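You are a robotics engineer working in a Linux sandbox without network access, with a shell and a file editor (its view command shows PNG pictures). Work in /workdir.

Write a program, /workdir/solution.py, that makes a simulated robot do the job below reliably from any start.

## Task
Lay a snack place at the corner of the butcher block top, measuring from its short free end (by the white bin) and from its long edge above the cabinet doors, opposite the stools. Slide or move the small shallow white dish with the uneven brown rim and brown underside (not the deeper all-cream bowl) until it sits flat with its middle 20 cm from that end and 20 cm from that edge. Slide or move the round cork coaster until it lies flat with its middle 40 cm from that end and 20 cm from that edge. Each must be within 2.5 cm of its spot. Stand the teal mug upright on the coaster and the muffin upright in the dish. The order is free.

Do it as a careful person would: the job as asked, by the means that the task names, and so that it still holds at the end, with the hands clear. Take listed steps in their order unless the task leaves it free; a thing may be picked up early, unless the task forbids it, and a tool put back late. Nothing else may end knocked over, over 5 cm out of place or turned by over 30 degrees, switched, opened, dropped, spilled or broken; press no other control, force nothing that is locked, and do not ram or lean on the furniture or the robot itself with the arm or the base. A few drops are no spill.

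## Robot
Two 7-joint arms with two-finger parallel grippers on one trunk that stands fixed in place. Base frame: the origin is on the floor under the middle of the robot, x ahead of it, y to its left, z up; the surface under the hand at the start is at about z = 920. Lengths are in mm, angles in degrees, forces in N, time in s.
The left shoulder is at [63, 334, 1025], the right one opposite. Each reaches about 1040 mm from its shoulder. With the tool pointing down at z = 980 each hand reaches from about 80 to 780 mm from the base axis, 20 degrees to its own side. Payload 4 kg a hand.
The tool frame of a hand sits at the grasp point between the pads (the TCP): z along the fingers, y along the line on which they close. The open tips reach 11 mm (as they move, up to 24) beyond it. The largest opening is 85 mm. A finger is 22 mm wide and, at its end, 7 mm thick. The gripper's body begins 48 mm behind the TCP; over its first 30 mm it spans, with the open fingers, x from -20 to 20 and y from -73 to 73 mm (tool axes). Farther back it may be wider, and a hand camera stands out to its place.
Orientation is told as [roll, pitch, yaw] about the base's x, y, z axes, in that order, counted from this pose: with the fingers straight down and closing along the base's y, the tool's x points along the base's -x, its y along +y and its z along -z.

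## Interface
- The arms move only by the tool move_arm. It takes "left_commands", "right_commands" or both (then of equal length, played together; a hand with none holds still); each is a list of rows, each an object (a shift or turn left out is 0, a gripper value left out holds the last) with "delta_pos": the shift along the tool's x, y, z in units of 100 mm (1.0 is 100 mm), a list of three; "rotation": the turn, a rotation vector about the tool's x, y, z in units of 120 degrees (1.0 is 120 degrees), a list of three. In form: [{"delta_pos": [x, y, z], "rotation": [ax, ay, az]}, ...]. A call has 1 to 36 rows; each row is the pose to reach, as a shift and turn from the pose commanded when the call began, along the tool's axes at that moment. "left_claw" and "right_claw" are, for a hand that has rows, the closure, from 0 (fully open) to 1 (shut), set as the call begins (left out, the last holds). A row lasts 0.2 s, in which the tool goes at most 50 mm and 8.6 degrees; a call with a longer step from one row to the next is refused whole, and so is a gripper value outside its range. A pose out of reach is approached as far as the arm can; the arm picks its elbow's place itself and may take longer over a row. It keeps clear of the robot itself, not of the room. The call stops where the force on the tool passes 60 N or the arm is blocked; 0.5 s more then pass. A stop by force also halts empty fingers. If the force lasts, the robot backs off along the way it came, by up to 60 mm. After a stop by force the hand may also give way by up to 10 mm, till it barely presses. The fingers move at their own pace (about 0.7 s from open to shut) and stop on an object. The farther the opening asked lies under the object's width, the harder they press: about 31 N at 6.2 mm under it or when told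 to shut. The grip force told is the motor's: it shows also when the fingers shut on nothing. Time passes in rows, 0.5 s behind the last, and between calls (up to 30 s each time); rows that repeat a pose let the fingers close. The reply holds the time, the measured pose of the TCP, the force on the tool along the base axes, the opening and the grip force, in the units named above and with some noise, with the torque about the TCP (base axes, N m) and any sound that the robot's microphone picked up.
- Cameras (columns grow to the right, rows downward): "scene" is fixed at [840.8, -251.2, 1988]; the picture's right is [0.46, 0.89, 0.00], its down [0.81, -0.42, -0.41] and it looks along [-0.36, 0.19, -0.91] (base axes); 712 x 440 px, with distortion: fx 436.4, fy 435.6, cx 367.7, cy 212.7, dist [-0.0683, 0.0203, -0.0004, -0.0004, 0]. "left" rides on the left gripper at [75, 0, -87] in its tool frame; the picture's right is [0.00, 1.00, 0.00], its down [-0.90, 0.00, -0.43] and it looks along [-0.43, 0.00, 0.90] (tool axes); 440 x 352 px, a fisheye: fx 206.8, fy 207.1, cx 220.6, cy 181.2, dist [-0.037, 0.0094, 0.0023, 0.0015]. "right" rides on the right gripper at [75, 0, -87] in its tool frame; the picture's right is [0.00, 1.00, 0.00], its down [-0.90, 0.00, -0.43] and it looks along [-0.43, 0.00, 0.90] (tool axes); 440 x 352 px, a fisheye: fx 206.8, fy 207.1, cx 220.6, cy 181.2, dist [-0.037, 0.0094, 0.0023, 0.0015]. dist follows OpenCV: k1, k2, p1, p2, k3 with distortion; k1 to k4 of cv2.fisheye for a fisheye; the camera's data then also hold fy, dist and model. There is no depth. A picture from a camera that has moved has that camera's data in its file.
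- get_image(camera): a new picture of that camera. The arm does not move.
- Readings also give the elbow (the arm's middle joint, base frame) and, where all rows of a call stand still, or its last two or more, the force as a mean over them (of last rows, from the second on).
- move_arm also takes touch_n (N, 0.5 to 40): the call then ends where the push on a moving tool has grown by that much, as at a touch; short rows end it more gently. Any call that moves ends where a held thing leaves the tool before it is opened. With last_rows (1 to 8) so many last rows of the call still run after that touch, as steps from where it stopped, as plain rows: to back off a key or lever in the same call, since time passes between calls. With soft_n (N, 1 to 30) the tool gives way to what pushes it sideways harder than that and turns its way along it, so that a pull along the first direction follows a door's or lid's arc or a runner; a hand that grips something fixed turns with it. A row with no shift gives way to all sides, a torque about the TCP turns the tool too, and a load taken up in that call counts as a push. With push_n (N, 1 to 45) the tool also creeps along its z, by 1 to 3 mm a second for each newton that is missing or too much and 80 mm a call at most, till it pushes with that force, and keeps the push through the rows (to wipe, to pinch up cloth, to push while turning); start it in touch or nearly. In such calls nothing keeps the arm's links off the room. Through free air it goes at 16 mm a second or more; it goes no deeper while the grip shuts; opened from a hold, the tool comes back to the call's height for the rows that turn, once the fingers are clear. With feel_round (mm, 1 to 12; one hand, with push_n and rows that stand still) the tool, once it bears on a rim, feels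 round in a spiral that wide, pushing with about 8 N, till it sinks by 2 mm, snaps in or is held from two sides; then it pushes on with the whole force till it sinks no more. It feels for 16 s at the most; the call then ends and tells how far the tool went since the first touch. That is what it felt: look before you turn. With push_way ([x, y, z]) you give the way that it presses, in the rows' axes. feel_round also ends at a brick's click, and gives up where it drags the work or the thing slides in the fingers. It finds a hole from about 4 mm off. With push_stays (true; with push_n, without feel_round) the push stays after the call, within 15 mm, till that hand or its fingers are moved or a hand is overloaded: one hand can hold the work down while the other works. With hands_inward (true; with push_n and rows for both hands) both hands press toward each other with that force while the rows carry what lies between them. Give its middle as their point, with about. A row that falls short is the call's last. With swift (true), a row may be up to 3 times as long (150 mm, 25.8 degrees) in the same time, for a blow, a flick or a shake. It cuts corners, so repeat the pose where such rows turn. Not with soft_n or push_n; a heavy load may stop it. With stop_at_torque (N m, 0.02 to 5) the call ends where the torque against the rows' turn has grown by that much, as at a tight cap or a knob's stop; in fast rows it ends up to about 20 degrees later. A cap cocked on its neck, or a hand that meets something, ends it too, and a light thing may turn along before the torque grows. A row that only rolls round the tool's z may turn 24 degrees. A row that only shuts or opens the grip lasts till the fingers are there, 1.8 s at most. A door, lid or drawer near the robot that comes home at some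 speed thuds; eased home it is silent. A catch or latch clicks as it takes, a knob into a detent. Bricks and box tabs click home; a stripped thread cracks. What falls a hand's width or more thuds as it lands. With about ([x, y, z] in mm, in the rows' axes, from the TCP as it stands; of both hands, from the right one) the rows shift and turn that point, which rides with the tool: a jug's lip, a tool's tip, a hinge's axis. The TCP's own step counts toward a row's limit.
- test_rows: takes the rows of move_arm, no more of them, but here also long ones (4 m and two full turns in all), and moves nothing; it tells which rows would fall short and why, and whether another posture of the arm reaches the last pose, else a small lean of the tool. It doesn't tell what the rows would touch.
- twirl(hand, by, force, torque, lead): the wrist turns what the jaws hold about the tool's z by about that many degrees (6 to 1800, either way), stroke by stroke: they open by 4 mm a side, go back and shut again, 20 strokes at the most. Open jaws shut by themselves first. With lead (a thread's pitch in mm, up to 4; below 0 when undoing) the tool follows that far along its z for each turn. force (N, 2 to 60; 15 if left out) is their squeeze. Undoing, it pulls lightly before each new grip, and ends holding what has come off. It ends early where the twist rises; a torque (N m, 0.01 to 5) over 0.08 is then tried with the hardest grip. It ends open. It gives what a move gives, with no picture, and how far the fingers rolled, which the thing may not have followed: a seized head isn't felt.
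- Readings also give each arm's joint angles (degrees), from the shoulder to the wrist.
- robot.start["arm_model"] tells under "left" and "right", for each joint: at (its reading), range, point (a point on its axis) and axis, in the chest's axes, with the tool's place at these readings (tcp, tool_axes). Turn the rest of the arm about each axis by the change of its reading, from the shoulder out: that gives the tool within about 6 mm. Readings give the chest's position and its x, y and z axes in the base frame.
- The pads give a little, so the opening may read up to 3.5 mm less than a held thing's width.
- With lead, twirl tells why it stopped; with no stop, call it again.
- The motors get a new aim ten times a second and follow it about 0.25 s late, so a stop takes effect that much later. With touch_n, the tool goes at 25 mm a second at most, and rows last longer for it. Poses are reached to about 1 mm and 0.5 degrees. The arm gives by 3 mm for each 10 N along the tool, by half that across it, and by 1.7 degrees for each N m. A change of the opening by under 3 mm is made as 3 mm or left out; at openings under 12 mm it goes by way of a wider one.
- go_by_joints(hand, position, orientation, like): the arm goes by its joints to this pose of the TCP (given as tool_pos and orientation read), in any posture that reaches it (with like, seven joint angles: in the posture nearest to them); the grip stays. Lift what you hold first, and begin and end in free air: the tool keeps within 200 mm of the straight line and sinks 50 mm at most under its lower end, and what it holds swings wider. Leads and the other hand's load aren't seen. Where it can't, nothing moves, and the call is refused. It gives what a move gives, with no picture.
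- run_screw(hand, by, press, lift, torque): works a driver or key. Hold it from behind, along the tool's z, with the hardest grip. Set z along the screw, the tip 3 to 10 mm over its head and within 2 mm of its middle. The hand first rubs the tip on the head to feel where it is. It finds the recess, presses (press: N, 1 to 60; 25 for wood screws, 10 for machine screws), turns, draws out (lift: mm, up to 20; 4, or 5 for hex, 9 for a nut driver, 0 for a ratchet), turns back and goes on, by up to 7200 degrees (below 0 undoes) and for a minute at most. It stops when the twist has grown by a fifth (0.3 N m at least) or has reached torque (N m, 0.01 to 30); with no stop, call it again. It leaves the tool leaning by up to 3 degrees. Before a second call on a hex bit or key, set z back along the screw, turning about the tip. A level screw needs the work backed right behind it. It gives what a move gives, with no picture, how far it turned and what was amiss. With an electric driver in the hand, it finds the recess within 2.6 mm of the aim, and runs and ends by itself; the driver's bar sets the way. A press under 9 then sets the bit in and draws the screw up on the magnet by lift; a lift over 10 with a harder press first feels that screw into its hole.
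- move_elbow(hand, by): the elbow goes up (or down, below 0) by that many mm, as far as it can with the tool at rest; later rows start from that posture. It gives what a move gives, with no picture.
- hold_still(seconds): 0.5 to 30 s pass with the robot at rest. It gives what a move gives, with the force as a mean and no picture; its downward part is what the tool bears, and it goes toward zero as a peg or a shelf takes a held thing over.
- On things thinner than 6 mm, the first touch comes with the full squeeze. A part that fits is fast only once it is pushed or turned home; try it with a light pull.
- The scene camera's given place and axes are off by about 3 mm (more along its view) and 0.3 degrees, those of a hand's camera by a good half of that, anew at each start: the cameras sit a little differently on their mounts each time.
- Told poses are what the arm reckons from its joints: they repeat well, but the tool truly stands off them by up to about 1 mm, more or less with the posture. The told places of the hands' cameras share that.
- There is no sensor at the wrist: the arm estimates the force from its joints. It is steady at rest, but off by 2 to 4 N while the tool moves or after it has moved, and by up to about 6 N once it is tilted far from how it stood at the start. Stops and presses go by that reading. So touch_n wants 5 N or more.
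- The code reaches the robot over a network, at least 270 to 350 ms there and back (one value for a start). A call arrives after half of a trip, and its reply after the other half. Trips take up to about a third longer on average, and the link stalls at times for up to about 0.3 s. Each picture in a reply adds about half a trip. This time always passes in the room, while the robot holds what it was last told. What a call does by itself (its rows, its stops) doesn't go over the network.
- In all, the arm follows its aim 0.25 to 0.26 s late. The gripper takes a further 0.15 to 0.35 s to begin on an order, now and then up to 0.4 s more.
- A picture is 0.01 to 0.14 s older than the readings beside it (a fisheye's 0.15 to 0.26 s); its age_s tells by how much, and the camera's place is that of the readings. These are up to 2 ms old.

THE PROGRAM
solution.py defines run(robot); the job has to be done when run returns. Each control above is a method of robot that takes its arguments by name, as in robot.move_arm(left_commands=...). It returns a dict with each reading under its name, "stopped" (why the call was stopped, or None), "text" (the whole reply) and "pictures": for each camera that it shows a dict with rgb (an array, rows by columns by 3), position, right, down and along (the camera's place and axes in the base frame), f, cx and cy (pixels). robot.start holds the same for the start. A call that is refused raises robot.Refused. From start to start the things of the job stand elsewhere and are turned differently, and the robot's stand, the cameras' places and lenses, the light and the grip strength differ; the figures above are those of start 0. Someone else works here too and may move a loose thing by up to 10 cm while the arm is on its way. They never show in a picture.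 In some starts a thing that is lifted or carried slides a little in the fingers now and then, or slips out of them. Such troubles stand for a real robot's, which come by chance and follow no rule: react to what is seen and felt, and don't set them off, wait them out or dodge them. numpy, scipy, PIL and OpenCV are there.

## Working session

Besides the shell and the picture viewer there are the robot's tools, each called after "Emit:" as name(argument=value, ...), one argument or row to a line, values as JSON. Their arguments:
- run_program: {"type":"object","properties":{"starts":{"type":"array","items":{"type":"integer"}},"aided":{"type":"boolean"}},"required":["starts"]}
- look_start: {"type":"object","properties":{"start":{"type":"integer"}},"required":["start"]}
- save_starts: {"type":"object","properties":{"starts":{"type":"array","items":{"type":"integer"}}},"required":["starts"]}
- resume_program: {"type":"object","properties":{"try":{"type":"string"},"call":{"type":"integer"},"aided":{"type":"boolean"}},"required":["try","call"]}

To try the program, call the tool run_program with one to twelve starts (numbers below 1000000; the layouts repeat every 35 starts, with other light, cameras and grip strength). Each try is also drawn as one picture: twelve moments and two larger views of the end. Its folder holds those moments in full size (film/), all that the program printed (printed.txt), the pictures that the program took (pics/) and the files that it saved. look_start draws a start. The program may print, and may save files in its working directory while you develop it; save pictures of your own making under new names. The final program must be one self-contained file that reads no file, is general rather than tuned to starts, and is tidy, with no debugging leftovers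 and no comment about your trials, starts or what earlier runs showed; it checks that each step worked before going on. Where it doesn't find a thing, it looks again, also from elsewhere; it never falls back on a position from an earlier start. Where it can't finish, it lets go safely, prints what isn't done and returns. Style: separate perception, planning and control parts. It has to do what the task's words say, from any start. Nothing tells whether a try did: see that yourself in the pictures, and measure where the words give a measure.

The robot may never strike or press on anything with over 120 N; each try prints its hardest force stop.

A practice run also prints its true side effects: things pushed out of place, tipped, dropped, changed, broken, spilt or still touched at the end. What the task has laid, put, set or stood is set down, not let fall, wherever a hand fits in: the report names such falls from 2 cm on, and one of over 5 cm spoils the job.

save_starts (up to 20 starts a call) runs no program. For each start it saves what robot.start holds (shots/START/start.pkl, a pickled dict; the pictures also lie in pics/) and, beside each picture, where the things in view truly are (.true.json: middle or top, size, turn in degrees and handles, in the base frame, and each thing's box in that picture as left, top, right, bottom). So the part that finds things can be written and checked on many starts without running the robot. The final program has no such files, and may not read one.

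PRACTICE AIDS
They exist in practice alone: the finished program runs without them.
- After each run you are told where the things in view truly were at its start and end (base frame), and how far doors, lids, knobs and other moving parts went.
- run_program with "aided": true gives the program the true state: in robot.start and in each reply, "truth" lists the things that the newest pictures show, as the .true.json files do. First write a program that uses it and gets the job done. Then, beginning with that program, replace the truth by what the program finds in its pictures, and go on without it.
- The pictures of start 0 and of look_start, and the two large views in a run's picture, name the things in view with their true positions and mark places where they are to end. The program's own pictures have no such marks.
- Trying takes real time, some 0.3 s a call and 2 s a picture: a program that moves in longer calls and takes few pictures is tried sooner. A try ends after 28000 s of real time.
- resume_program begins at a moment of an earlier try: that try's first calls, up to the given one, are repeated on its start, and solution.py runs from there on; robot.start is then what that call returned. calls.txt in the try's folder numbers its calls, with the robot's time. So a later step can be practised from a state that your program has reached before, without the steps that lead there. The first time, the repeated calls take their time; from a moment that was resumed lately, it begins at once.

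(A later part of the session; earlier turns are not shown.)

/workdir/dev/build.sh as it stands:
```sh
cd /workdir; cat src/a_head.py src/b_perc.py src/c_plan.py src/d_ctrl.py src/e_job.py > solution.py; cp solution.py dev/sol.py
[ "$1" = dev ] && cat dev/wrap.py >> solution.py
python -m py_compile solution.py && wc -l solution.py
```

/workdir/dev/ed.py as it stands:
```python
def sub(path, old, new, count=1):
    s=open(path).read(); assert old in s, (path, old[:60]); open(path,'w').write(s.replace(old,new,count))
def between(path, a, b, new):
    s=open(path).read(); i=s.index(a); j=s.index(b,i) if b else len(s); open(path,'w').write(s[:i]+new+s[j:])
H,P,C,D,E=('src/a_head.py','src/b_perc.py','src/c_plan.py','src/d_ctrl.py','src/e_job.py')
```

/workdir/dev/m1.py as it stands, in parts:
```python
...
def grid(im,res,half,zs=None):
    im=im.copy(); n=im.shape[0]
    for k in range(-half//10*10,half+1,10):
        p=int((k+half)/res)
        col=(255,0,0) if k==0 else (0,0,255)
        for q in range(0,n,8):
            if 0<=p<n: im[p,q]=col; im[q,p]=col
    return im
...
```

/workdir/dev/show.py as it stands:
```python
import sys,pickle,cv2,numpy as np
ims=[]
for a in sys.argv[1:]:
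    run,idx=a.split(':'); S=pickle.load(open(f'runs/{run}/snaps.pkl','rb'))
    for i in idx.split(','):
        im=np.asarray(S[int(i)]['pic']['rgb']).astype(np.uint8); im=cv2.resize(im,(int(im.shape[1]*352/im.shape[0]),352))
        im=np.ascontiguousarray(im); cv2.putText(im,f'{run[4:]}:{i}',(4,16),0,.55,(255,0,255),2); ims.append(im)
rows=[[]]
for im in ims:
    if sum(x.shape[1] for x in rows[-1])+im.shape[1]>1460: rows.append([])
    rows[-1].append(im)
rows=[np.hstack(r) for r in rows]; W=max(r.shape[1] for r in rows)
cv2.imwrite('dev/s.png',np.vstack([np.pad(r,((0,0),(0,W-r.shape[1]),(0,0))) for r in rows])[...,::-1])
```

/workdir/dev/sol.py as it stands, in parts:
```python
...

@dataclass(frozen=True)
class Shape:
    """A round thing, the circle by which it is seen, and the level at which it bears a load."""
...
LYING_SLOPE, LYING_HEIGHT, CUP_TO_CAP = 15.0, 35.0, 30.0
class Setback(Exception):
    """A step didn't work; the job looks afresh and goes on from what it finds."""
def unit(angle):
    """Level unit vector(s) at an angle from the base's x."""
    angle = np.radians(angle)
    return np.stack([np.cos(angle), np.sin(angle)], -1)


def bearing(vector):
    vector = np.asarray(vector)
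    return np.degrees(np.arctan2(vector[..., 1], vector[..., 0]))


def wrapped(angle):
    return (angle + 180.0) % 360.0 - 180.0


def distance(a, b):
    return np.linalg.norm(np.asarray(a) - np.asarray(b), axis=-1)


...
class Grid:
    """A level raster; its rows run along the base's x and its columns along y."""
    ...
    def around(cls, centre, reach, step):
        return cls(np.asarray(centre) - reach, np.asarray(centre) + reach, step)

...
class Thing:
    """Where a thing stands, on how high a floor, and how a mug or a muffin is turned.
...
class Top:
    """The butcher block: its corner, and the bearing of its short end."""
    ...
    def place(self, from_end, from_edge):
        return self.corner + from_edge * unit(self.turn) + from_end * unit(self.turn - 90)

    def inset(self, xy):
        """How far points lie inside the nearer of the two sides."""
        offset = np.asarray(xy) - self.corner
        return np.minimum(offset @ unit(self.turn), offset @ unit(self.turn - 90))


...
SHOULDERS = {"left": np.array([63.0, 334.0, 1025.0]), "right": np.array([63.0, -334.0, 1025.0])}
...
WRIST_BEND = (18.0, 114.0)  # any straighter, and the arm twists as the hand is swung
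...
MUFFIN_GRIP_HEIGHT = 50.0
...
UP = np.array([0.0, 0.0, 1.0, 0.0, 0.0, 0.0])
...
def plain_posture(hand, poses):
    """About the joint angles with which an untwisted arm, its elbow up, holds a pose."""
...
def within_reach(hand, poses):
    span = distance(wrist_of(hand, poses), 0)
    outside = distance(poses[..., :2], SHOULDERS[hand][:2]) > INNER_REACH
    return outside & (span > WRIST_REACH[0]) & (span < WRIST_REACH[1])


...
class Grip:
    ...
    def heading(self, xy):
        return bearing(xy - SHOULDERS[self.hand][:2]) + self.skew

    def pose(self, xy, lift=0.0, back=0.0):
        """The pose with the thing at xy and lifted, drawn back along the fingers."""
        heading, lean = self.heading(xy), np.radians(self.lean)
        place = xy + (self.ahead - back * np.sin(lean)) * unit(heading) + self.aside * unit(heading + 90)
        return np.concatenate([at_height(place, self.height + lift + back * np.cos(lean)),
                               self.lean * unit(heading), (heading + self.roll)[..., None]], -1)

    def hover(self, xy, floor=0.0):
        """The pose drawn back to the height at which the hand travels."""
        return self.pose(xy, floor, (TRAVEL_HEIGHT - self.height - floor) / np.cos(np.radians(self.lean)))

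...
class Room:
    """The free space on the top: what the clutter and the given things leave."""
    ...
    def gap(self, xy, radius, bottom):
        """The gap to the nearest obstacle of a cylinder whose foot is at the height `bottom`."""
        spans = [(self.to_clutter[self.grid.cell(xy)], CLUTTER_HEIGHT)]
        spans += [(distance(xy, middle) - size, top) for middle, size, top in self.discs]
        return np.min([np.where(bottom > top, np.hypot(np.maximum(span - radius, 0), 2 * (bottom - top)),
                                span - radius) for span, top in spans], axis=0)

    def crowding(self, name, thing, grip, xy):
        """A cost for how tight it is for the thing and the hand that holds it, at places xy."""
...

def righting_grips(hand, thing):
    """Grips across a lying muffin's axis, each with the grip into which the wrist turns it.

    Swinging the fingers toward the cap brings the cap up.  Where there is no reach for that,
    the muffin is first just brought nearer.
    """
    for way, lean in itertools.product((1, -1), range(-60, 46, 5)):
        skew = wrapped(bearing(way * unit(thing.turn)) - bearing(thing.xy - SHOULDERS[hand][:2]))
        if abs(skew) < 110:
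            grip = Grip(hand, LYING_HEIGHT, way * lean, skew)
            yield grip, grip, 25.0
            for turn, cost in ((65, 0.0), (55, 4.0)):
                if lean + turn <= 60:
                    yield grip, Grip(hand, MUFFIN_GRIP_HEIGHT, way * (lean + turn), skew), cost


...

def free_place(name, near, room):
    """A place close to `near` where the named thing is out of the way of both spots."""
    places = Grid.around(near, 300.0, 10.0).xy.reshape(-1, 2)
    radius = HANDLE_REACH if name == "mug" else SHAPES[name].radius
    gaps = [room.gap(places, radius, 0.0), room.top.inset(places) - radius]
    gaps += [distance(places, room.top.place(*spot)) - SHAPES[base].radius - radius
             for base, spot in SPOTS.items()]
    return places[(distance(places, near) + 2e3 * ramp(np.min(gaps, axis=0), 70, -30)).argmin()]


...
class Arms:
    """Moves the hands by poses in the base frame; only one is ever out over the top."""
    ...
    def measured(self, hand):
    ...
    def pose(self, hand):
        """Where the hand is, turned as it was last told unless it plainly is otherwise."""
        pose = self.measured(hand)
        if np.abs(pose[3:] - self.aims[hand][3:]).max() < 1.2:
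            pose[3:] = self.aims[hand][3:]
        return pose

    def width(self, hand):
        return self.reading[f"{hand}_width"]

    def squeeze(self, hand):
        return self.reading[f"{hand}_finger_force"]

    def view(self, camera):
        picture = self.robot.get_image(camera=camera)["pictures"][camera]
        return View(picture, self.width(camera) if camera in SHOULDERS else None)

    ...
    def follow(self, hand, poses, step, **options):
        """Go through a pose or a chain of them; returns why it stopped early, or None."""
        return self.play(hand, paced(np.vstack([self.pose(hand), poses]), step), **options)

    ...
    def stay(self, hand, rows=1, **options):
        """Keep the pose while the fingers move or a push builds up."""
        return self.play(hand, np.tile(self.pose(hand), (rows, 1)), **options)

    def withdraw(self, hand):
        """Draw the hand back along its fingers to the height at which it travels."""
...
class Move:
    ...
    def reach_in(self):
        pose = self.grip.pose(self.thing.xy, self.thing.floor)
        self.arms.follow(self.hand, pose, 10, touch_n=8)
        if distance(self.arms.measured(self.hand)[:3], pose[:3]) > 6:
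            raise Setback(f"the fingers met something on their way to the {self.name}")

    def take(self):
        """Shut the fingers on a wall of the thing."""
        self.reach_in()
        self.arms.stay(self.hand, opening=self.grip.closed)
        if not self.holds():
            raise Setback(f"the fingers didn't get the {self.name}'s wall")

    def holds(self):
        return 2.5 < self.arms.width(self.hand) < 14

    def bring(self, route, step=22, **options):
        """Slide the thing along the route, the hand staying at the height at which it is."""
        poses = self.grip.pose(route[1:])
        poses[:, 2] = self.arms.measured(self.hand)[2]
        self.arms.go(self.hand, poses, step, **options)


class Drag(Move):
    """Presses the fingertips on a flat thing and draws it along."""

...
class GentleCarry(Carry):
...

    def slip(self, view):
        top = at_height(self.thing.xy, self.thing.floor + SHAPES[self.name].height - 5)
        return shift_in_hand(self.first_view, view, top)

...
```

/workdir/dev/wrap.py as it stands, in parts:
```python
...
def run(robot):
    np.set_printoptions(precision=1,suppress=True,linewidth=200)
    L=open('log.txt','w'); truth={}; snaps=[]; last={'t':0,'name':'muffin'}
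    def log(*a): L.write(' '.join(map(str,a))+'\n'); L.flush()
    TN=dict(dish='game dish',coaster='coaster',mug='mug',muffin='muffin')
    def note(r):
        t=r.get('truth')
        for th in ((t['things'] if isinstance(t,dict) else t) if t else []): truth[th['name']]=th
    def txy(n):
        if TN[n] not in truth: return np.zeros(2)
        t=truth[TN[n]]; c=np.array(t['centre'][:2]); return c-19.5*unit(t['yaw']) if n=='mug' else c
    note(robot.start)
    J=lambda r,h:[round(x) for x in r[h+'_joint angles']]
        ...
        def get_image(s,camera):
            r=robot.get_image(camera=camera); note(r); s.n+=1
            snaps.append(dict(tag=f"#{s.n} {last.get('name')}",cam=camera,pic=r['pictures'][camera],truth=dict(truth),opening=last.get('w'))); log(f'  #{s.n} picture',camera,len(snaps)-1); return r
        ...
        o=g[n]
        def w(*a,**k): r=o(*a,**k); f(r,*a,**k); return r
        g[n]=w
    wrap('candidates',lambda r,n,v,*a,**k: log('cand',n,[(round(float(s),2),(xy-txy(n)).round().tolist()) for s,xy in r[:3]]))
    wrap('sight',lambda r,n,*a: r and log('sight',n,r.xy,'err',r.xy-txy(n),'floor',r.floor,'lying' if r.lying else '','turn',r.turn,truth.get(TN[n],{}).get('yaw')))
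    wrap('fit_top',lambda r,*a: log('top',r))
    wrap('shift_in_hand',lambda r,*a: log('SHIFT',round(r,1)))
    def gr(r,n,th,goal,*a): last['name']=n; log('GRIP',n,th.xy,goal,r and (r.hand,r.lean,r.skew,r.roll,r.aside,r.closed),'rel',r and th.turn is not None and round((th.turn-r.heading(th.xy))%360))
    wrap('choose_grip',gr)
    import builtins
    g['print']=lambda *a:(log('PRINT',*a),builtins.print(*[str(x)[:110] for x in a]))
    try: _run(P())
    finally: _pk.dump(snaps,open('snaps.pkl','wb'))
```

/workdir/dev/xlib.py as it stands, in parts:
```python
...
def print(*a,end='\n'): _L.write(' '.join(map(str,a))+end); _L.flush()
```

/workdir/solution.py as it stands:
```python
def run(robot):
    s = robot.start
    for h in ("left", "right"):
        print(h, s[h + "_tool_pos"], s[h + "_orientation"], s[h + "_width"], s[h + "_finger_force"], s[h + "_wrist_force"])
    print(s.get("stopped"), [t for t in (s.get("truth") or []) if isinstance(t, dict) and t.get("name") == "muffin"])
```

```bash
cd /workdir; cat dev/seg.sh; for f in runs/027_*/log.txt runs/034_*/log.txt runs/036_*/log.txt; do python - "$f" <<'EOF'
import sys,re
L=open(sys.argv[1]).read().split('\n')
for i,l in enumerate(L):
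    if l.startswith('GRIP muffin'):
        seq=[]; on=False
        for m in L[i+1:i+40]:
            if m.startswith(('GRIP','PRINT')): break
            if "'touch_n': 8" in m: on=True; continue
            if on and 'picture' in m: break
            r=re.search(r"F \[(.*?)\] w ([\d.]+) ([\d.]+).*\| muffin \[(.*?)\] z([\d.]+) tilt(\S+) yaw(\S+)",m)
            if on and r: seq.append(('C' if 'claw' in m else '')+f"{r[2]}/{r[3]}"+('S' if 'STOP' in m else ''))
        g=re.search(r"\('(\w)\w+', (\S+), (\S+), \S+, \S+, (\S+)\) rel (\d+)",l)
        if g: print(sys.argv[1][5:-8].ljust(14),g.groups(),' '.join(seq))
EOF
done
```

```text
# usage: seg.sh run name [n]  : the lines from closing on to release, for each grip of the thing
awk -v N="$2" '/GRIP/{f=($2==N); g=0; if(f)print} f&&/touch_n/{g=1} f&&g&&/rows=|SHIFT|PRINT/{print} /joints/{g=0}' runs/$1/log.txt | sed -E 's/ +/ /g; s/j3 -?[0-9]+//; s/\| [a-z]+//; s/(left|right) rows//; s/stopped in row//; s/(left|right)_claw/c/' | cut -c1-165 | head -${3:-60}
027_start100   ('l', '24', '-40', '65.0', '255') C66.5/2.8 66.5/2.8
027_start101   ('l', '18', '-30', '65.0', '254') 
027_start101   ('l', '12', '-30', '65.0', '258') C66.0/3.0 66.0/3.3
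027_start102   ('r', '24', '20', '67.2', '339') C68.8/5.1 68.8/4.8
027_start103   ('r', '30', '-10', '65.0', '261') C66.0/3.2 66.0/1.6 66.0/2.2
027_start104   ('l', '18', '10', '67.2', '343') C68.8/4.2 68.8/4.0
027_start120   ('l', '30', '0', '67.8', '154') C69.6/4.1 69.6/4.3
027_start121   ('r', '42', '0', '64.6', '81') C65.9/2.2S 65.7/1.9
027_start122   ('r', '24', '20', '67.8', '158') C68.0/4.5 68.0/4.8
027_start123   ('r', '24', '20', '67.2', '334') C69.1/6.0 69.1/4.8 69.1/4.9
027_start125   ('r', '18', '-30', '64.6', '81') C66.4/3.0 65.9/2.5
027_start130   ('l', '18', '20', '67.8', '162') 
027_start130   ('l', '24', '30', '67.8', '157') C70.4/5.2 70.0/4.6
027_start130   ('l', '12', '-70', '65.0', '259') C66.6/3.6 66.6/2.9
027_start130   ('l', '12', '-70', '65.0', '255') C66.6/4.1 66.6/3.0 66.6/3.1
027_start2     ('l', '36', '-30', '65.0', '258') C64.1/3.3 64.1/3.9
034_start10    ('r', '18', '-10', '65.0', '253') C66.7/3.1 66.7/2.8
034_start10    ('l', '12', '-20', '67.2', '334') C70.3/6.4 69.6/4.7 69.6/4.9
034_start102   ('r', '24', '20', '67.2', '339') C68.8/4.4 68.8/4.3
034_start130   ('l', '18', '20', '67.8', '162') C70.4/5.1 70.0/4.0 70.0/4.0
034_start131   ('r', '24', '-20', '67.2', '340') C69.2/4.8 69.2/4.0
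034_start132   ('l', '18', '0', '67.2', '339') C68.9/4.4 68.4/3.2 68.4/3.1
034_start133   ('r', '12', '-10', '64.6', '72') C65.1/6.2 65.5/2.1S 65.5/2.2
034_start134   ('r', '18', '-10', '64.6', '75') C64.6/3.4 64.6/3.3
034_start135   ('l', '24', '-40', '65.0', '255') C67.7/4.9S 74.4/0.8S 63.6/4.0 64.0/3.3
034_start136   ('l', '18', '-30', '65.0', '254') C66.4/3.5 66.4/2.9
034_start137   ('r', '24', '20', '67.2', '339') C69.6/5.3 69.6/4.6
034_start19    ('r', '42', '10', '65.0', '264') C65.2/5.2S 66.0/2.3S 66.0/1.7
034_start24    ('l', '12', '20', '65.0', '255') C66.4/3.5 66.4/1.9 66.4/2.3
036_start1009  ('r', '18', '-10', '64.6', '75') C63.2/4.3 63.2/3.9
036_start1009  ('r', '18', '-20', '64.6', '83') C66.0/1.8S 66.0/1.9
036_start1009  ('r', '18', '-20', '64.6', '79') C63.2/3.7 63.2/2.5 63.2/2.7
```

```bash
cd /workdir; cat > dev/x3.py <<'EOF'


def run(robot):
    arms = Arms(robot); h = "right"
    def tell(tag):
        r = robot.get_image(camera=h); m = [t for t in r["truth"] if t["name"] == "muffin"]
        print(tag, arms.measured(h)[:3].round(1), arms.width(h), arms.squeeze(h), arms.reading[h + "_wrist_force"], (arms.reading["stopped"] or "")[:50], m and (m[0]["centre"], m[0]["tilt"], m[0]["yaw"]))
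    p = arms.pose(h); tell("start")
    arms.follow(h, p + 44 * UP, 8); tell("lifted")
    q = p + 44 * UP + [-120, 200, 0, 0, 0, 0]
    arms.follow(h, q, 26); tell("carried")
    arms.follow(h, p + 44 * UP, 26); tell("back")
    arms.follow(h, p, 8); tell("down")
    arms.stay(h, opening=85); arms.withdraw(h); tell("free")
EOF
cat dev/sol.py dev/x3.py > solution.py; sed -n 1,60p dev/x1.py; ls runs | grep -E "^02[4-6]" | tr '\n' ' '
```

```text
def run(robot):
    x=Xp(robot); a=x.a; h='right'; g=Grip(h,50,24,20); xy=np.array([816.3,-320.5])
    x.st(h,'start'); x.log(x.T['muffin'])
    if FIRM:
        a.stay(h,opening=73); a.stay(h,opening=FIRM); a.stay(h,2); x.st(h,'firm')
    a.follow(h,g.pose(xy,LIFT),8); x.st(h,'lift')
    route=np.linspace(xy,[600,60],20)
    for part in np.array_split(route[1:],PARTS):
        stop=a.follow(h,g.pose(part,LIFT),STEP); x.st(h,'go')
        if stop: break
    a.stay(h,3); x.st(h,'end')
FIRM=0; LIFT=44; PARTS=1; STEP=12
024_start2 025_start2 026_start0 026_start1 026_start12 026_start19 026_start2 026_start20 026_start22 026_start27 026_start51 026_start58 
```

Emit:
resume_program(
  try="035_start1009",
  call=80,
  aided=true,
)

```text
start 1009: the program ran to its end; ended at 190 s after 12 calls; force stops 0; side effects: none; picture: runs/041_start1009/film.png
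truly, at the start (base frame, mm): game dish middle [423.0, 41.0, 941.0], turned -135.0 degrees; butcher block top top [680.0, -220.0, 920.0], turned 90.0 degrees; coaster middle [560.0, -200.0, 923.0], turned 90.0 degrees; mug middle [233.0, -180.0, 968.0], turned 126.0 degrees; muffin middle [699.0, -168.0, 957.0], turned 80.0 degrees; sponge middle [510.0, -290.0, 934.0]; spoon middle [621.0, -390.0, 923.0], turned 98.0 degrees; bowl middle [600.0, -530.0, 951.0], turned 90.0 degrees
truly, at the end (base frame, mm): game dish middle [373.0, 311.0, 941.0], turned -119.0 degrees; butcher block top top [680.0, -220.0, 920.0], turned 90.0 degrees; coaster middle [560.0, -200.0, 923.0], turned 90.0 degrees; mug middle [233.0, -180.0, 968.0], turned 126.0 degrees; muffin middle [700.0, -168.0, 957.0], turned 83.0 degrees; sponge middle [510.0, -290.0, 934.0]; spoon middle [621.0, -390.0, 923.0], turned 98.0 degrees; bowl middle [600.0, -530.0, 951.0], turned 90.0 degrees; placemat middle [975.0, 45.0, 921.0], its own corners [[1145.0, -206.0, 922.0], [1150.0, 293.0, 922.0], [805.0, 296.0, 922.0], [800.0, -203.0, 922.0]], 100% lying open; salt jar cap middle [730.0, -600.0, 1008.0], turned 130.0 degrees; salt jar middle [730.0, -600.0, 966.0], turned 130.0 degrees
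start [ 696.2 -168.8  969.1] 66.0 1.0 [-1.0, 0.6, 1.5]  ([700.0, -168.0, 958.0], 0, 80.0)
lifted [ 696.7 -169.  1013.5] 65.6 1.3 [-0.9, -0.4, -0.1]  ([700.0, -168.0, 1001.0], 0, 80.0)
carried [ 576.    31.6 1012.8] 65.6 1.2 [-0.8, -0.9, 0.2]  ([580.0, 32.0, 1001.0], 0, 80.0)
back [ 696.5 -168.7 1012.7] 65.6 1.3 [-1.5, -0.6, -0.3]  ([700.0, -169.0, 999.0], 3, 81.0)
down [ 695.6 -168.7  969.1] 65.2 1.1 [-1.0, -0.2, 1.5]  ([700.0, -168.0, 957.0], 0, 83.0)
free [ 659.9 -172.9 1080.3] 84.8 0.1 [-0.9, -0.7, 0.4]  ([700.0, -168.0, 957.0], 0, 83.0)
```

```bash
cd /workdir; bash dev/seg.sh 034_start135 muffin 14; bash dev/seg.sh 036_start1009 muffin 70; bash dev/seg.sh 034_start10 muffin 20
```

```text
GRIP muffin [756.4 147.4] [478.4 307.4] ('left', 24, -40, 180.0, 0.0, 65.0) rel 255
 #156 t=305.5 =8 {'touch_n': 8} [755.9, 146.6, 970.1] F [0.4, 1.9, 0.7] w 84.8 0.1   [754. 148.] z957.0 tilt0 yaw-159.0 
 #157 t=308.1 =1 {'c': 0.24} [755.7, 146.9, 970.9] F [-0.7, 0.1, 1.8] w 67.7 4.9   [754. 148.] z958.0 tilt1 yaw-159.0 STOP  1 (left hand): the held thing left the to
 #158 t=309.4 =2 {} [755.4, 147.4, 970.2] F [-1.1, 0.4, 0.5] w 74.4 0.8   [754. 148.] z957.0 tilt0 yaw-159.0 STOP  2 (left hand): the held thing left the tool; the c
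 #159 t=310.6 =2 {} [755.5, 147.5, 971.5] F [-1.1, 0.8, 3.3] w 63.6 4.0   [755. 148.] z957.0 tilt0 yaw-159.0 
 #160 t=311.9 =2 {} [755.4, 147.5, 970.3] F [-0.4, 0.5, 2.7] w 64.0 3.3   [755. 148.] z957.0 tilt0 yaw-159.0 
 #162 t=314.9 =8 {} [755.7, 146.6, 1014.0] F [0.5, 0.6, -0.6] w 63.6 2.9   [755. 147.] z1001.0 tilt0 yaw-159.0 
SHIFT 0.3
 #164 t=318.2 =10 {} [604.7, 232.5, 1015.1] F [0.8, 0.7, -0.7] w 63.6 2.4   [604. 233.] z1002.0 tilt0 yaw-154.0 
SHIFT 0.5
 #167 t=320.4 =1 {} [605.9, 234.9, 1020.1] F [0.2, 1.0, -1.1] w 63.6 3.0   [605. 235.] z1007.0 tilt0 yaw-154.0 
SHIFT 0.2
 #169 t=323.4 =8 {} [477.2, 306.9, 1019.5] F [1.1, 1.3, -1.3] w 63.6 2.6   [476. 307.] z1007.0 tilt0 yaw-147.0 
SHIFT 0.4
GRIP muffin [ 696.7 -169.5] [376.8 312.7] ('right', 18, -10, 180.0, 0.0, 64.6) rel 75
 #57 t=124.8 =8 {'touch_n': 8} [696.5, -170.1, 970.4] F [-1.0, -1.4, 1.1] w 85.2 0.0   [ 699. -168.] z957.0 tilt0 yaw80.0 
 #58 t=126.6 =1 {'c': 0.24} [696.0, -169.8, 972.6] F [-1.4, 0.2, 3.6] w 63.2 4.3   [ 699. -169.] z957.0 tilt0 yaw80.0 
 #59 t=128.0 =2 {} [696.2, -169.8, 971.8] F [-1.2, 0.3, 3.4] w 63.2 3.9   [ 699. -169.] z957.0 tilt0 yaw80.0 
 #61 t=131.0 =8 {} [696.4, -169.6, 1012.8] F [-0.4, 0.2, 0.9] w 63.6 0.0   [ 697. -184.] z957.0 tilt0 yaw75.0 STOP  8 (right hand): the held thing left the tool; the
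SHIFT inf
SHIFT inf
 #64 t=133.6 =1 {'c': 0.0} [696.4, -169.6, 1012.7] F [-0.6, 0.3, 0.6] w 85.2 0.0   [ 697. -184.] z957.0 tilt0 yaw75.0 
 #65 t=135.3 =4 {} [674.4, -170.9, 1080.4] F [0.1, -0.1, -0.3] w 85.2 0.0   [ 697. -184.] z957.0 tilt0 yaw75.0 
PRINT Looking afresh: the muffin slipped out of the fingers.
GRIP muffin [ 694.7 -185.5] [376.8 312.7] ('right', 18, -20, 180.0, 0.0, 64.6) rel 83
 #80 t=162.7 =8 {'touch_n': 8} [694.7, -185.0, 970.2] F [-0.5, 0.8, 1.1] w 85.2 0.0   [ 697. -184.] z957.0 tilt0 yaw75.0 
 #81 t=165.0 =1 {'c': 0.24} [694.5, -184.7, 969.8] F [-0.2, -1.2, 0.8] w 66.0 1.8   [ 698. -185.] z958.0 tilt0 yaw74.0 STOP  1 (right hand): the held thing left the 
 #82 t=166.3 =2 {} [694.5, -184.6, 969.8] F [-0.1, -1.2, 0.8] w 66.0 1.9   [ 698. -185.] z958.0 tilt0 yaw74.0 
 #84 t=169.3 =8 {} [694.6, -184.8, 1013.8] F [-1.1, 0.3, 0.0] w 65.6 1.3   [ 697. -184.] z1000.0 tilt11 yaw74.0 
SHIFT inf
SHIFT inf
 #87 t=172.7 =6 {} [694.3, -185.1, 979.8] F [-1.5, -0.9, 0.2] w 65.6 1.2   [ 696. -185.] z966.0 tilt14 yaw74.0 
 #88 t=174.2 =1 {'c': 0.0} [694.4, -185.1, 980.3] F [-1.5, -0.8, 1.0] w 85.2 0.1   [ 686. -184.] z958.0 tilt0 yaw74.0 
 #89 t=176.3 =6 {} [661.9, -180.5, 1080.6] F [-0.5, -1.3, 0.5] w 85.2 0.0   [ 686. -184.] z957.0 tilt0 yaw74.0 
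PRINT Looking afresh: the muffin shifted in the fingers.
GRIP muffin [ 683.7 -185.5] [376.8 312.7] ('right', 18, -20, 180.0, 0.0, 64.6) rel 79
 #104 t=203.8 =8 {'touch_n': 8} [683.6, -185.8, 969.9] F [-2.6, -1.3, 0.8] w 85.2 0.1   [ 686. -184.] z957.0 tilt0 yaw74.0 
 #105 t=205.4 =1 {'c': 0.24} [683.5, -185.4, 971.4] F [-0.9, -1.2, 3.2] w 63.2 3.7   [ 686. -185.] z957.0 tilt0 yaw74.0 
 #106 t=206.7 =2 {} [683.6, -185.4, 970.1] F [-1.1, -1.3, 2.8] w 63.2 2.5   [ 686. -185.] z957.0 tilt0 yaw74.0 
 #107 t=208.0 =2 {} [683.6, -185.4, 970.1] F [-1.1, -1.2, 2.5] w 63.2 2.7   [ 686. -185.] z957.0 tilt0 yaw74.0 
 #109 t=211.0 =8 {} [683.7, -185.2, 1013.8] F [-0.7, -0.2, -1.1] w 62.8 1.7   [ 686. -185.] z1001.0 tilt0 yaw74.0 
SHIFT 0.3
 #111 t=217.2 =24 {} [454.9, 185.4, 1013.2] F [-0.8, -1.1, 0.0] w 62.8 2.4   [457. 188.] z1001.0 tilt0 yaw113.0 
SHIFT 0.5
 #113 t=218.9 =1 {} [455.0, 185.2, 1020.7] F [0.3, -1.0, -0.3] w 62.8 1.4   [457. 187.] z1008.0 tilt1 yaw113.0 
SHIFT 0.4
 #115 t=222.2 =9 {} [377.1, 312.5, 1020.1] F [-0.6, 0.1, 1.1] w 62.8 2.1   [379. 315.] z1007.0 tilt0 yaw124.0 
SHIFT 0.3
 #117 t=225.3 =8 {} [377.2, 313.0, 977.3] F [-0.8, 0.5, 0.5] w 62.8 1.7   [379. 315.] z965.0 tilt0 yaw124.0 
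 #118 t=226.7 =1 {'c': 0.0} [377.2, 313.1, 977.5] F [-0.8, 0.5, 1.2] w 85.2 0.0   [379. 316.] z964.0 tilt0 yaw124.0 
 #119 t=229.0 =7 {} [353.1, 289.4, 1080.4] F [-1.2, -1.7, 1.3] w 85.2 0.1   [379. 316.] z964.0 tilt0 yaw124.0 
GRIP muffin [ 777.7 -275.5] [369. 314.8] ('right', 18, -10, 180.0, 0.0, 65.0) rel 253
 #57 t=120.4 =8 {'touch_n': 8} [776.7, -275.4, 970.0] F [-0.3, 1.7, -2.4] w 85.2 0.1   [ 776. -276.] z957.0 tilt0 yaw-111.0 
 #58 t=122.7 =1 {'c': 0.24} [776.3, -275.3, 971.5] F [-0.1, 1.8, -1.1] w 66.7 3.1   [ 776. -276.] z957.0 tilt0 yaw-111.0 
 #59 t=123.9 =2 {} [775.9, -275.0, 970.7] F [0.2, 1.7, -1.4] w 66.7 2.8   [ 776. -276.] z957.0 tilt0 yaw-111.0 
 #61 t=126.8 =8 {} [777.2, -275.3, 1013.6] F [-0.7, 1.3, -4.0] w 66.5 2.9   [ 778. -276.] z1000.0 tilt0 yaw-111.0 
SHIFT 0.6
 #63 t=133.0 =32 {} [498.5, 114.4, 1014.4] F [-0.2, 0.5, -2.0] w 64.8 0.1   [528. 66.] z957.0 tilt0 yaw-75.0 STOP  26 (right hand): the held thing left the tool; the
SHIFT inf
SHIFT inf
 #66 t=135.7 =1 {'c': 0.0} [498.5, 114.4, 1014.4] F [-0.9, 1.5, -2.3] w 84.7 0.1   [528. 66.] z957.0 tilt0 yaw-75.0 
 #67 t=137.3 =4 {} [481.0, 101.8, 1080.9] F [0.1, 0.6, -3.2] w 84.7 0.0   [528. 66.] z957.0 tilt0 yaw-75.0 
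PRINT Looking afresh: the muffin slipped out of the fingers.
GRIP muffin [529.7 67.5] [369. 314.8] ('left', 12, -20, 180.0, 0.0, 67.2) rel 334
 #82 t=165.5 =8 {'touch_n': 8} [528.1, 67.3, 970.3] F [-0.9, 1.5, 0.2] w 85.2 0.0   [528. 66.] z957.0 tilt0 yaw-75.0 
 #83 t=166.9 =1 {'c': 0.21} [528.4, 67.4, 972.8] F [-0.9, 2.1, 4.6] w 70.3 6.4   [529. 66.] z957.0 tilt0 yaw-75.0 
 #84 t=168.1 =2 {} [528.4, 67.3, 972.3] F [-0.4, 1.9, 3.3] w 69.6 4.7   [529. 66.] z957.0 tilt0 yaw-75.0 
 #85 t=169.4 =2 {} [528.5, 67.3, 972.3] F [-0.5, 1.7, 3.3] w 69.6 4.9   [529. 66.] z957.0 tilt0 yaw-75.0 
 #87 t=172.2 =8 {} [528.5, 67.6, 1012.3] F [-1.4, 1.6, -1.6] w 69.1 3.5   [529. 67.] z997.0 tilt0 yaw-75.0 
SHIFT 0.2
 #89 t=175.2 =8 {} [452.9, 185.1, 1013.9] F [-0.7, -0.4, -0.6] w 69.6 4.2   [453. 184.] z999.0 tilt0 yaw-66.0 
```

```bash
cd /workdir; python - <<'EOF'
import sys; sys.path.insert(0,'dev')
from ed import *
between(E,'''        self.reach_in()
        self.close_to(self.grip.closed)''','    def slip(self, view):','''        self.reach_in()
        if not any(self.close_to(self.grip.closed - more) > 1.0 for more in (0.0, 3.2)):
            raise Setback(f"the fingers didn't get the {self.name}")
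        self.first_view = self.arms.view(self.hand)

    def close_to(self, opening):
        """Close the fingers and let the thing settle between them; returns the hardest squeeze."""
        self.arms.stay(self.hand, opening=opening)
        felt = [self.arms.squeeze(self.hand)]
        for _ in range(6):
            stopped = self.arms.stay(self.hand, 2)
            felt.append(self.arms.squeeze(self.hand))
            if not stopped and abs(felt[-1] - felt[-2]) < 1:
                break
        return max(felt)

''')
between(C,'def righting_grips','def free_place','''def lying_grips(hand, thing):
    """Grips across a lying muffin's axis, each with the sign of a lean toward its cap."""
    for way, lean in itertools.product((1, -1), range(-60, 61, 5)):
        skew = wrapped(bearing(way * unit(thing.turn)) - bearing(thing.xy - SHOULDERS[hand][:2]))
        grip = Grip(hand, LYING_HEIGHT, lean, skew)
        if abs(skew) < 110 and easy_for_wrist(grip, thing.xy):
            yield grip, way


def turned_grips(grip, way):
    """The grips into which the wrist can turn one on a lying muffin, each with a cost.

    Swinging the fingers toward the cap brings the cap up.  Where they can't swing so far,
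    the muffin is first just laid across the arm, as it is then easiest to right.
    """
    for skew in (grip.skew, -90, -45, 0, 45, 90):
        swivel = abs(skew - grip.skew)
        for turn, cost in ((65, 0.0), (55, 4.0)):
            if way * grip.lean + turn <= 60 and swivel < 115:
                yield Grip(grip.hand, MUFFIN_GRIP_HEIGHT, grip.lean + way * turn, skew), cost + swivel / 45
        if abs(skew) == 90 and swivel < 115:
            yield Grip(grip.hand, LYING_HEIGHT, grip.lean, skew), 25.0 + swivel / 45


def choose_righting(thing, room):
    """The best grip on a lying muffin, that grip once turned, and where to set the muffin down."""
    places = Grid.around(thing.xy, 240.0, 60.0).xy.reshape(-1, 2)
    way_there = np.linspace(thing.xy, places, 7)[2:]
    places = places[(room.gap(way_there, 55.0, 0.0).min(0) > 0) & (room.top.inset(places) > 120)]
    ranked = []
    for grip, way in itertools.chain(*(lying_grips(hand, thing) for hand in SHOULDERS)):
        taking = room.crowding("muffin", thing, grip, thing.xy) + (grip.lean / 25) ** 2 + abs(grip.skew) / 60
        for turned, cost in turned_grips(grip, way):
            halfway = replace(turned, lean=(grip.lean + turned.lean) / 2, skew=(grip.skew + turned.skew) / 2)
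            costs = (taking + cost + (turned.lean / 25) ** 2 + distance(places, thing.xy) / 40
                     + room.crowding("muffin", thing, halfway, (thing.xy + places) / 2)
                     + room.crowding("muffin", thing, turned, places))
            if turned.height == LYING_HEIGHT:
                costs += np.abs(distance(places, SHOULDERS[grip.hand][:2]) - 480) / 15
            easy = easy_for_wrist(turned, places)
            ranked += [(cost, grip, turned, place) for cost, place in zip(costs[easy], places[easy])]
    return min(ranked, key=lambda entry: entry[0])[1:] if ranked else None


''')
sub(C,'''@dataclass(frozen=True)
class Grip:''','''def easy_for_wrist(grip, xy):
    """Whether a grip at xy, and the hover over it, leave the wrist room to swing the hand."""
    poses = np.array([grip.pose(xy), grip.hover(xy)])
    bend = plain_posture(grip.hand, poses)[..., 5]
    return (within_reach(grip.hand, poses) & (bend > WRIST_BEND[0]) & (bend < WRIST_BEND[1])).all(0)


@dataclass(frozen=True)
class Grip:''')
EOF
bash dev/build.sh; cat > dev/l3.py <<'EOF'
import sys,time; sys.path.insert(0,'dev'); from sol import *
from multiprocessing import Pool
top=Top(np.array([320.,560]),0.); grid=Grid([100,-900],[1100,800],8.)
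room=Room(top,grid,np.zeros(grid.shape,bool),{'dish':Thing(top.place(200,200)),'coaster':Thing(np.array([710.,-150])),'mug':Thing(np.array([560.,-380]),0,0.)})
def one(a):
    xy,t=np.array(a[0],float),a[1]; out=''
    for k in range(3):
        p=choose_righting(Thing(xy,0,t,True),room)
        if not p: return out+'NONE'
        g,u,pl=p; out+=f"{g.hand[0]}{g.lean:+.0f}@{g.skew:.0f}>{u.lean:+.0f}@{u.skew:.0f}/{distance(pl,xy):.0f}"
        if u.height!=LYING_HEIGHT: return out
        t=t+u.heading(pl)-g.heading(xy); xy=pl; out+=' THEN '
    return out+'LOOP'
t0=time.time()
with Pool(2) as P:
  for xy in ([600,210],[420,230],[360,150],[560,50],[650,330],[700,0],[820,-250],[850,0]):
    print(xy,*P.map(one,[(xy,t) for t in range(0,360,45)]),sep=' | ',flush=True)
print((time.time()-t0)/32)
EOF
timeout 570 python dev/l3.py
```

```text
1385 solution.py
[600, 210] | l-5@13>+60@90/60 | l-15@58>+50@58/0 | l+40@-77>-25@-77/0 | l+30@-32>-35@-90/0 | l+30@13>-35@90/0 | l+35@58>-30@90/0 | l-25@-77>+40@-77/0 | l-10@-32>+55@-90/85
[420, 230] | l-25@16>+40@90/85 | l-25@61>+40@61/85 | l+30@-74>-35@-74/85 | l+30@-29>-35@-90/85 | l+25@16>-40@-90/85 | l+35@61>-30@61/85 | l-35@-74>+30@-74/85 | l-25@-29>+40@-90/85
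[360, 150] | l-30@32>+35@45/120 | l-30@77>+35@77/120 | l+35@-58>-30@-58/120 | r-20@77>+45@77/120 | r+35@-58>-30@-90/134 | l+35@77>-30@77/120 | l-30@-58>+35@-58/120 | r+35@77>-30@90/134
[560, 50] | l-5@30>+60@90/85 | l-15@75>+50@75/0 | l+30@-60>-35@-90/0 | l+30@-15>-35@-90/0 | l+35@30>-30@90/0 | l+35@75>-30@90/0 | r+35@52>-30@90/60 | l-5@-15>+60@-90/85
[650, 330] | l+0@0>+55@45/180 | l-5@45>+50@45/120 | l-20@90>+45@45/60 | l+30@-45>-35@-90/60 | l+30@0>-35@-90/60 | l+30@45>-35@90/60 | l-20@-90>+45@-45/60 | l-5@-45>+50@-45/120
[700, 0] | l+20@28>+20@90/247 THEN l-30@90>+35@90/0 | r+15@17>+15@90/247 THEN r-30@90>+35@90/0 | l+35@-62>-30@-90/134 | l+30@-17>-35@-90/134 | l+30@28>-35@90/134 | r+30@17>-35@90/134 | r+35@62>-30@90/134 | l+15@-17>+15@-90/247 THEN l-35@-90>+30@-90/0
[820, -250] | r+20@-6>+20@90/300 THEN r+15@-90>-50@-90/60 | r+25@39>+25@90/300 THEN r+15@-90>-50@-90/60 | NONE | r+35@-51>-30@-90/300 | r+35@-6>-30@-90/300 | r+50@39>-15@90/300 | NONE | NONE
[850, 0] | l+40@23>+40@90/300 THEN l-30@90>+35@90/0 | NONE | NONE | l+40@-22>-25@-90/268 | l+40@23>-25@90/268 | r+45@22>-10@90/247 | NONE | l+40@-22>+40@-90/300 THEN l-30@-90>+35@-90/0
0.4252813681960106
```

```bash
cd /workdir; cat dev/x2.py; cat dev/rseg.sh; python dev/show.py 033_start14:16,17,18,19
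```

```text
def knock(job,rng):
    """practice only: lay the muffin on its side in some direction"""
    a=job.arms; L=job.lookout; th=L.things['muffin']; room=L.room('muffin','dish' if INDISH else None)
    for _ in range(200):
        d=rng.uniform(0,360); far=L.things['dish'].xy+rng.uniform(-12,12,2) if INDISH else rng.uniform([480,-250],[720,300])
        if room.gap(far,60,0)<25-25*INDISH or room.to_clutter[room.grid.cell(far)]<70: continue
        plan=choose_righting(Thing(far,7.0*INDISH,d,True),room)
        if plan and plan[0]!=plan[1]: break
    else: raise Setback('cannot lay it down')
    low,up,near=plan
    if not (INDISH and th.floor): job.carry_out(job.plan_move('muffin',near))
    th=L.things['muffin']
    mv=Righting(a,L,up,low,th.xy); h=up.hand
    a.travel(h,up.hover(th.xy,th.floor)); a.go(h,up.pose(th.xy,th.floor,60),20); mv.reach_in(); mv.close_by_feel()
    a.follow(h,up.pose(th.xy,th.floor+12),8); a.follow(h,low.pose(far,th.floor+27),14); a.follow(h,low.pose(far,th.floor+4),8)
    a.stay(h,opening=85); a.withdraw(h)
    print('LAID toward',round(wrapped(d)))
    if INDISH==1: L.look_at(far,48); a.park(); a.view('scene'); L.things.pop('muffin'); return
    L.locate('muffin',[far])

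def run(robot):
    job=Job(robot); L=job.lookout
    for _ in range(3):
        try:
            L.survey()
            if 'dish' in job.unmet(): job.advance()
            else: break
        except Setback as e: print('SETBACK',e)
    rng=np.random.default_rng(int(abs(robot.start['left_tool_pos'][0]*1000))+SEED)
    for k in range(N):
        try:
            if 'muffin' not in L.things: L.survey()
            if 'muffin' not in L.things: print('LOST'); break
            if not L.things['muffin'].lying: knock(job,rng)
            th=L.things.get('muffin'); print('STATE',th)
            if th is None or not th.lying: continue
            mv=job.plan_righting()
            if not mv: print('NO PLAN'); break
            print('RIGHT',mv.hand,mv.grip.lean,mv.turned.lean,round(mv.grip.skew),round(distance(th.xy,SHOULDERS[mv.hand][:2])),round(distance(mv.goal,th.xy)))
            job.carry_out(mv); print('AFTER',L.things.get('muffin'))
        except Setback as e: print('SETBACK',e)
    job.arms.park()
SEED=0; N=1; INDISH=1
awk '/PRINT RIGHT/{f=1} f&&/rows=|PRINT|sight/{print} /PRINT (AFTER|SETBACK)/{f=0}' runs/$1/log.txt | sed -E 's/ +/ /g; s/j3 -?[0-9]+//; s/\| [a-z]+//; s/(left|right) rows//; s/stopped in row//; s/(left|right)_claw/c/' | cut -c1-170
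```

View /workdir/dev/s.png

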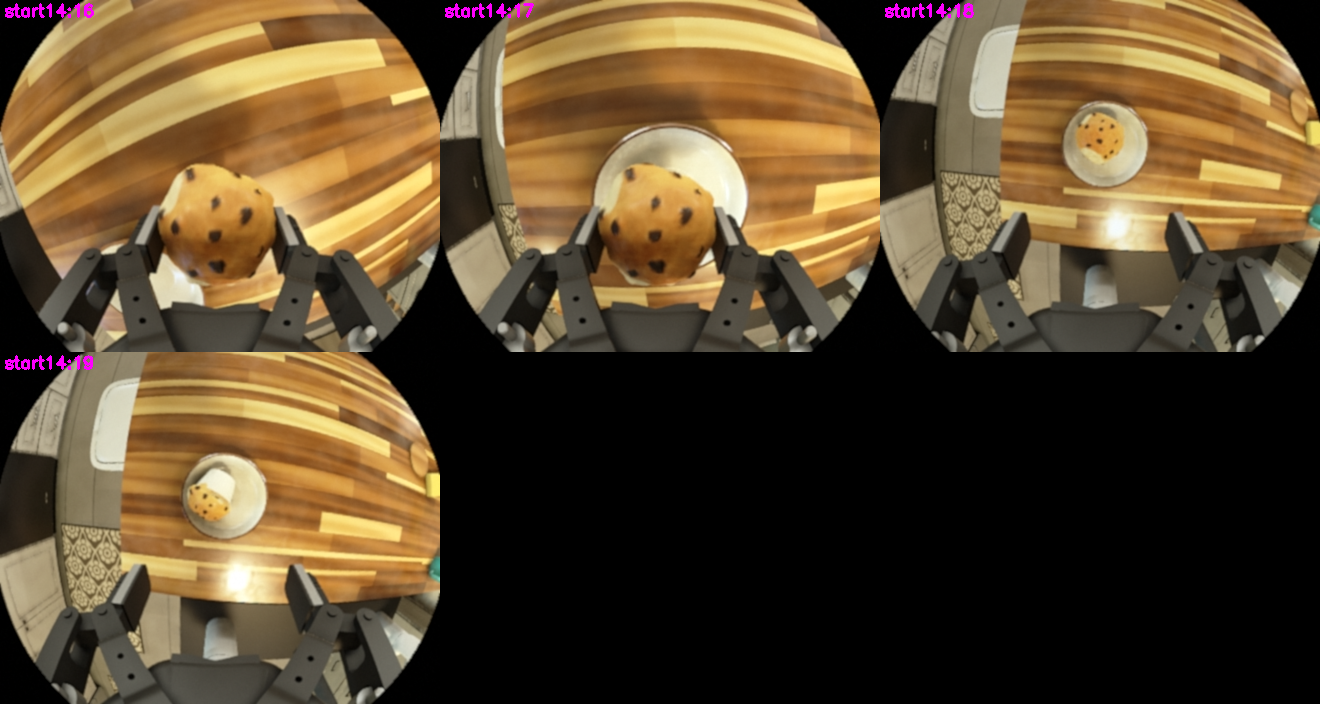

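```bash
cd /workdir; sed -i 's/if plan and plan\[0\]!=plan\[1\]: break/if plan and plan[1].height!=LYING_HEIGHT: break/; s/^SEED=0; N=1; INDISH=1/SEED=0; N=2; INDISH=0/; s/round(mv.grip.skew),round(distance/round(mv.grip.skew),round(mv.turned.skew),round(distance/' dev/x2.py; bash dev/build.sh dev
```

```text
1433 solution.py
```

Emit:
resume_program(
  try="035_start1005",
  call=66,
  aided=true,
)

```text
start 1005: the program crashed; ended at 161 s after 13 calls; force stops 0; side effects: muffin tipped; picture: runs/042_start1005/film.png
truly, at the start (base frame, mm): game dish middle [610.0, 324.0, 941.0], turned 172.0 degrees; butcher block top top [830.0, -170.0, 920.0], turned 90.0 degrees; coaster middle [710.0, -150.0, 923.0], turned 90.0 degrees; mug middle [599.0, -407.0, 968.0], turned -16.0 degrees; muffin middle [726.0, 15.0, 957.0], turned 154.0 degrees; sponge middle [660.0, -240.0, 934.0]
truly, at the end (base frame, mm): game dish middle [526.0, 353.0, 941.0], turned 172.0 degrees; butcher block top top [830.0, -170.0, 920.0], turned 90.0 degrees; coaster middle [710.0, -150.0, 923.0], turned 90.0 degrees; mug middle [599.0, -407.0, 968.0], turned -16.0 degrees; muffin middle [596.0, 174.0, 953.0], turned -157.0 degrees; sponge middle [660.0, -240.0, 934.0]; spoon middle [771.0, -340.0, 923.0], turned 98.0 degrees; bowl middle [750.0, -480.0, 951.0], turned 90.0 degrees; salt jar cap middle [880.0, -550.0, 1008.0], turned 130.0 degrees; salt jar middle [880.0, -550.0, 966.0], turned 130.0 degrees; pepper jar cap middle [875.0, -620.0, 1008.0], turned 150.0 degrees; pepper jar middle [875.0, -620.0, 966.0], turned 150.0 degrees
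Traceback (most recent call last):
  File "solution.py", line 1432, in run
    try: _run(P())
         ~~~~^^^^^
  File "solution.py", line 1378, in run
    job.run()
    ~~~~~~~^^
  File "solution.py", line 1316, in run
    self.lookout.survey()
    ~~~~~~~~~~~~~~~~~~~^^
  File "solution.py", line 1047, in survey
    self.locate(name, [xy for _, xy in sorted(found + known, key=lambda guess: -guess[0])])
    ~~~~~~~~~~~^^^^^^^^^^^^^^^^^^^^^^^^^^^^^^^^^^^^^^^^^^^^^^^^^^^^^^^^^^^^^^^^^^^^^^^^^^^^
  File "solution.py", line 1009, in locate
    thing = sight(name, view, guess, 220, self.things)
  File "solution.py", line 1422, in w
    def w(*a,**k): r=o(*a,**k); f(r,*a,**k); return r
                     ~^^^^^^^^
  File "solution.py", line 421, in sight
    return next(filter(None, upright), None) or next(filter(None, lying), None)
                                                ~~~~^^^^^^^^^^^^^^^^^^^^^^^^^^^
  File "solution.py", line 420, in <genexpr>
    lying = (lying_muffin(view, *place) for place in places("cup", reach + CUP_TO_CAP, 0.3))
                                                     ~~~~~~^^^^^^^^^^^^^^^^^^^^^^^^^^^^^^^^
  File "solution.py", line 412, in places
    found = candidates(kind, view, grid, distance(grid.xy, near) < within,
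  File "solution.py", line 1422, in w
    def w(*a,**k): r=o(*a,**k); f(r,*a,**k); return r
                                ~^^^^^^^^^^
  File "solution.py", line 1424, in <lambda>
    wrap('candidates',lambda r,n,v,*a,**k: log('cand',n,[(round(float(s),2),(xy-txy(n)).round().tolist()) for s,xy in r[:3]]))
                                                                                ~~~^^^
  File "solution.py", line 1400, in txy
    if TN[n] not in truth: return np.zeros(2)
       ~~^^^
KeyError: 'cup'
```

```bash
cd /workdir; sed -i "s/mug='mug',muffin='muffin')/mug='mug',muffin='muffin',cup='muffin')/" dev/wrap.py; sed -i "s/^    wrap('choose_grip',gr)/    wrap('choose_grip',gr); wrap('choose_righting',lambda r,th,*a: (last.update(name='muffin'),log('RIGHTING',th,r)))/" dev/wrap.py; bash dev/build.sh dev
```

```text
1433 solution.py
```

Emit:
resume_program(
  try="035_start1005",
  call=66,
  aided=true,
)

```text
start 1005: the program ran to its end; ended at 779 s after 321 calls; force stops 0; side effects: none; picture: runs/043_start1005/film.png
truly, at the start (base frame, mm): game dish middle [610.0, 324.0, 941.0], turned 172.0 degrees; butcher block top top [830.0, -170.0, 920.0], turned 90.0 degrees; coaster middle [710.0, -150.0, 923.0], turned 90.0 degrees; mug middle [599.0, -407.0, 968.0], turned -16.0 degrees; muffin middle [726.0, 15.0, 957.0], turned 154.0 degrees; sponge middle [660.0, -240.0, 934.0]
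truly, at the end (base frame, mm): game dish middle [526.0, 353.0, 941.0], turned 172.0 degrees; butcher block top top [830.0, -170.0, 920.0], turned 90.0 degrees; coaster middle [519.0, 159.0, 923.0], turned 120.0 degrees; mug middle [536.0, 168.0, 975.0], turned 36.0 degrees; muffin middle [527.0, 352.0, 964.0], turned 108.0 degrees; jerky pouch middle [465.0, -1005.0, 1020.0], turned -180.0 degrees
The snack place is laid.
```

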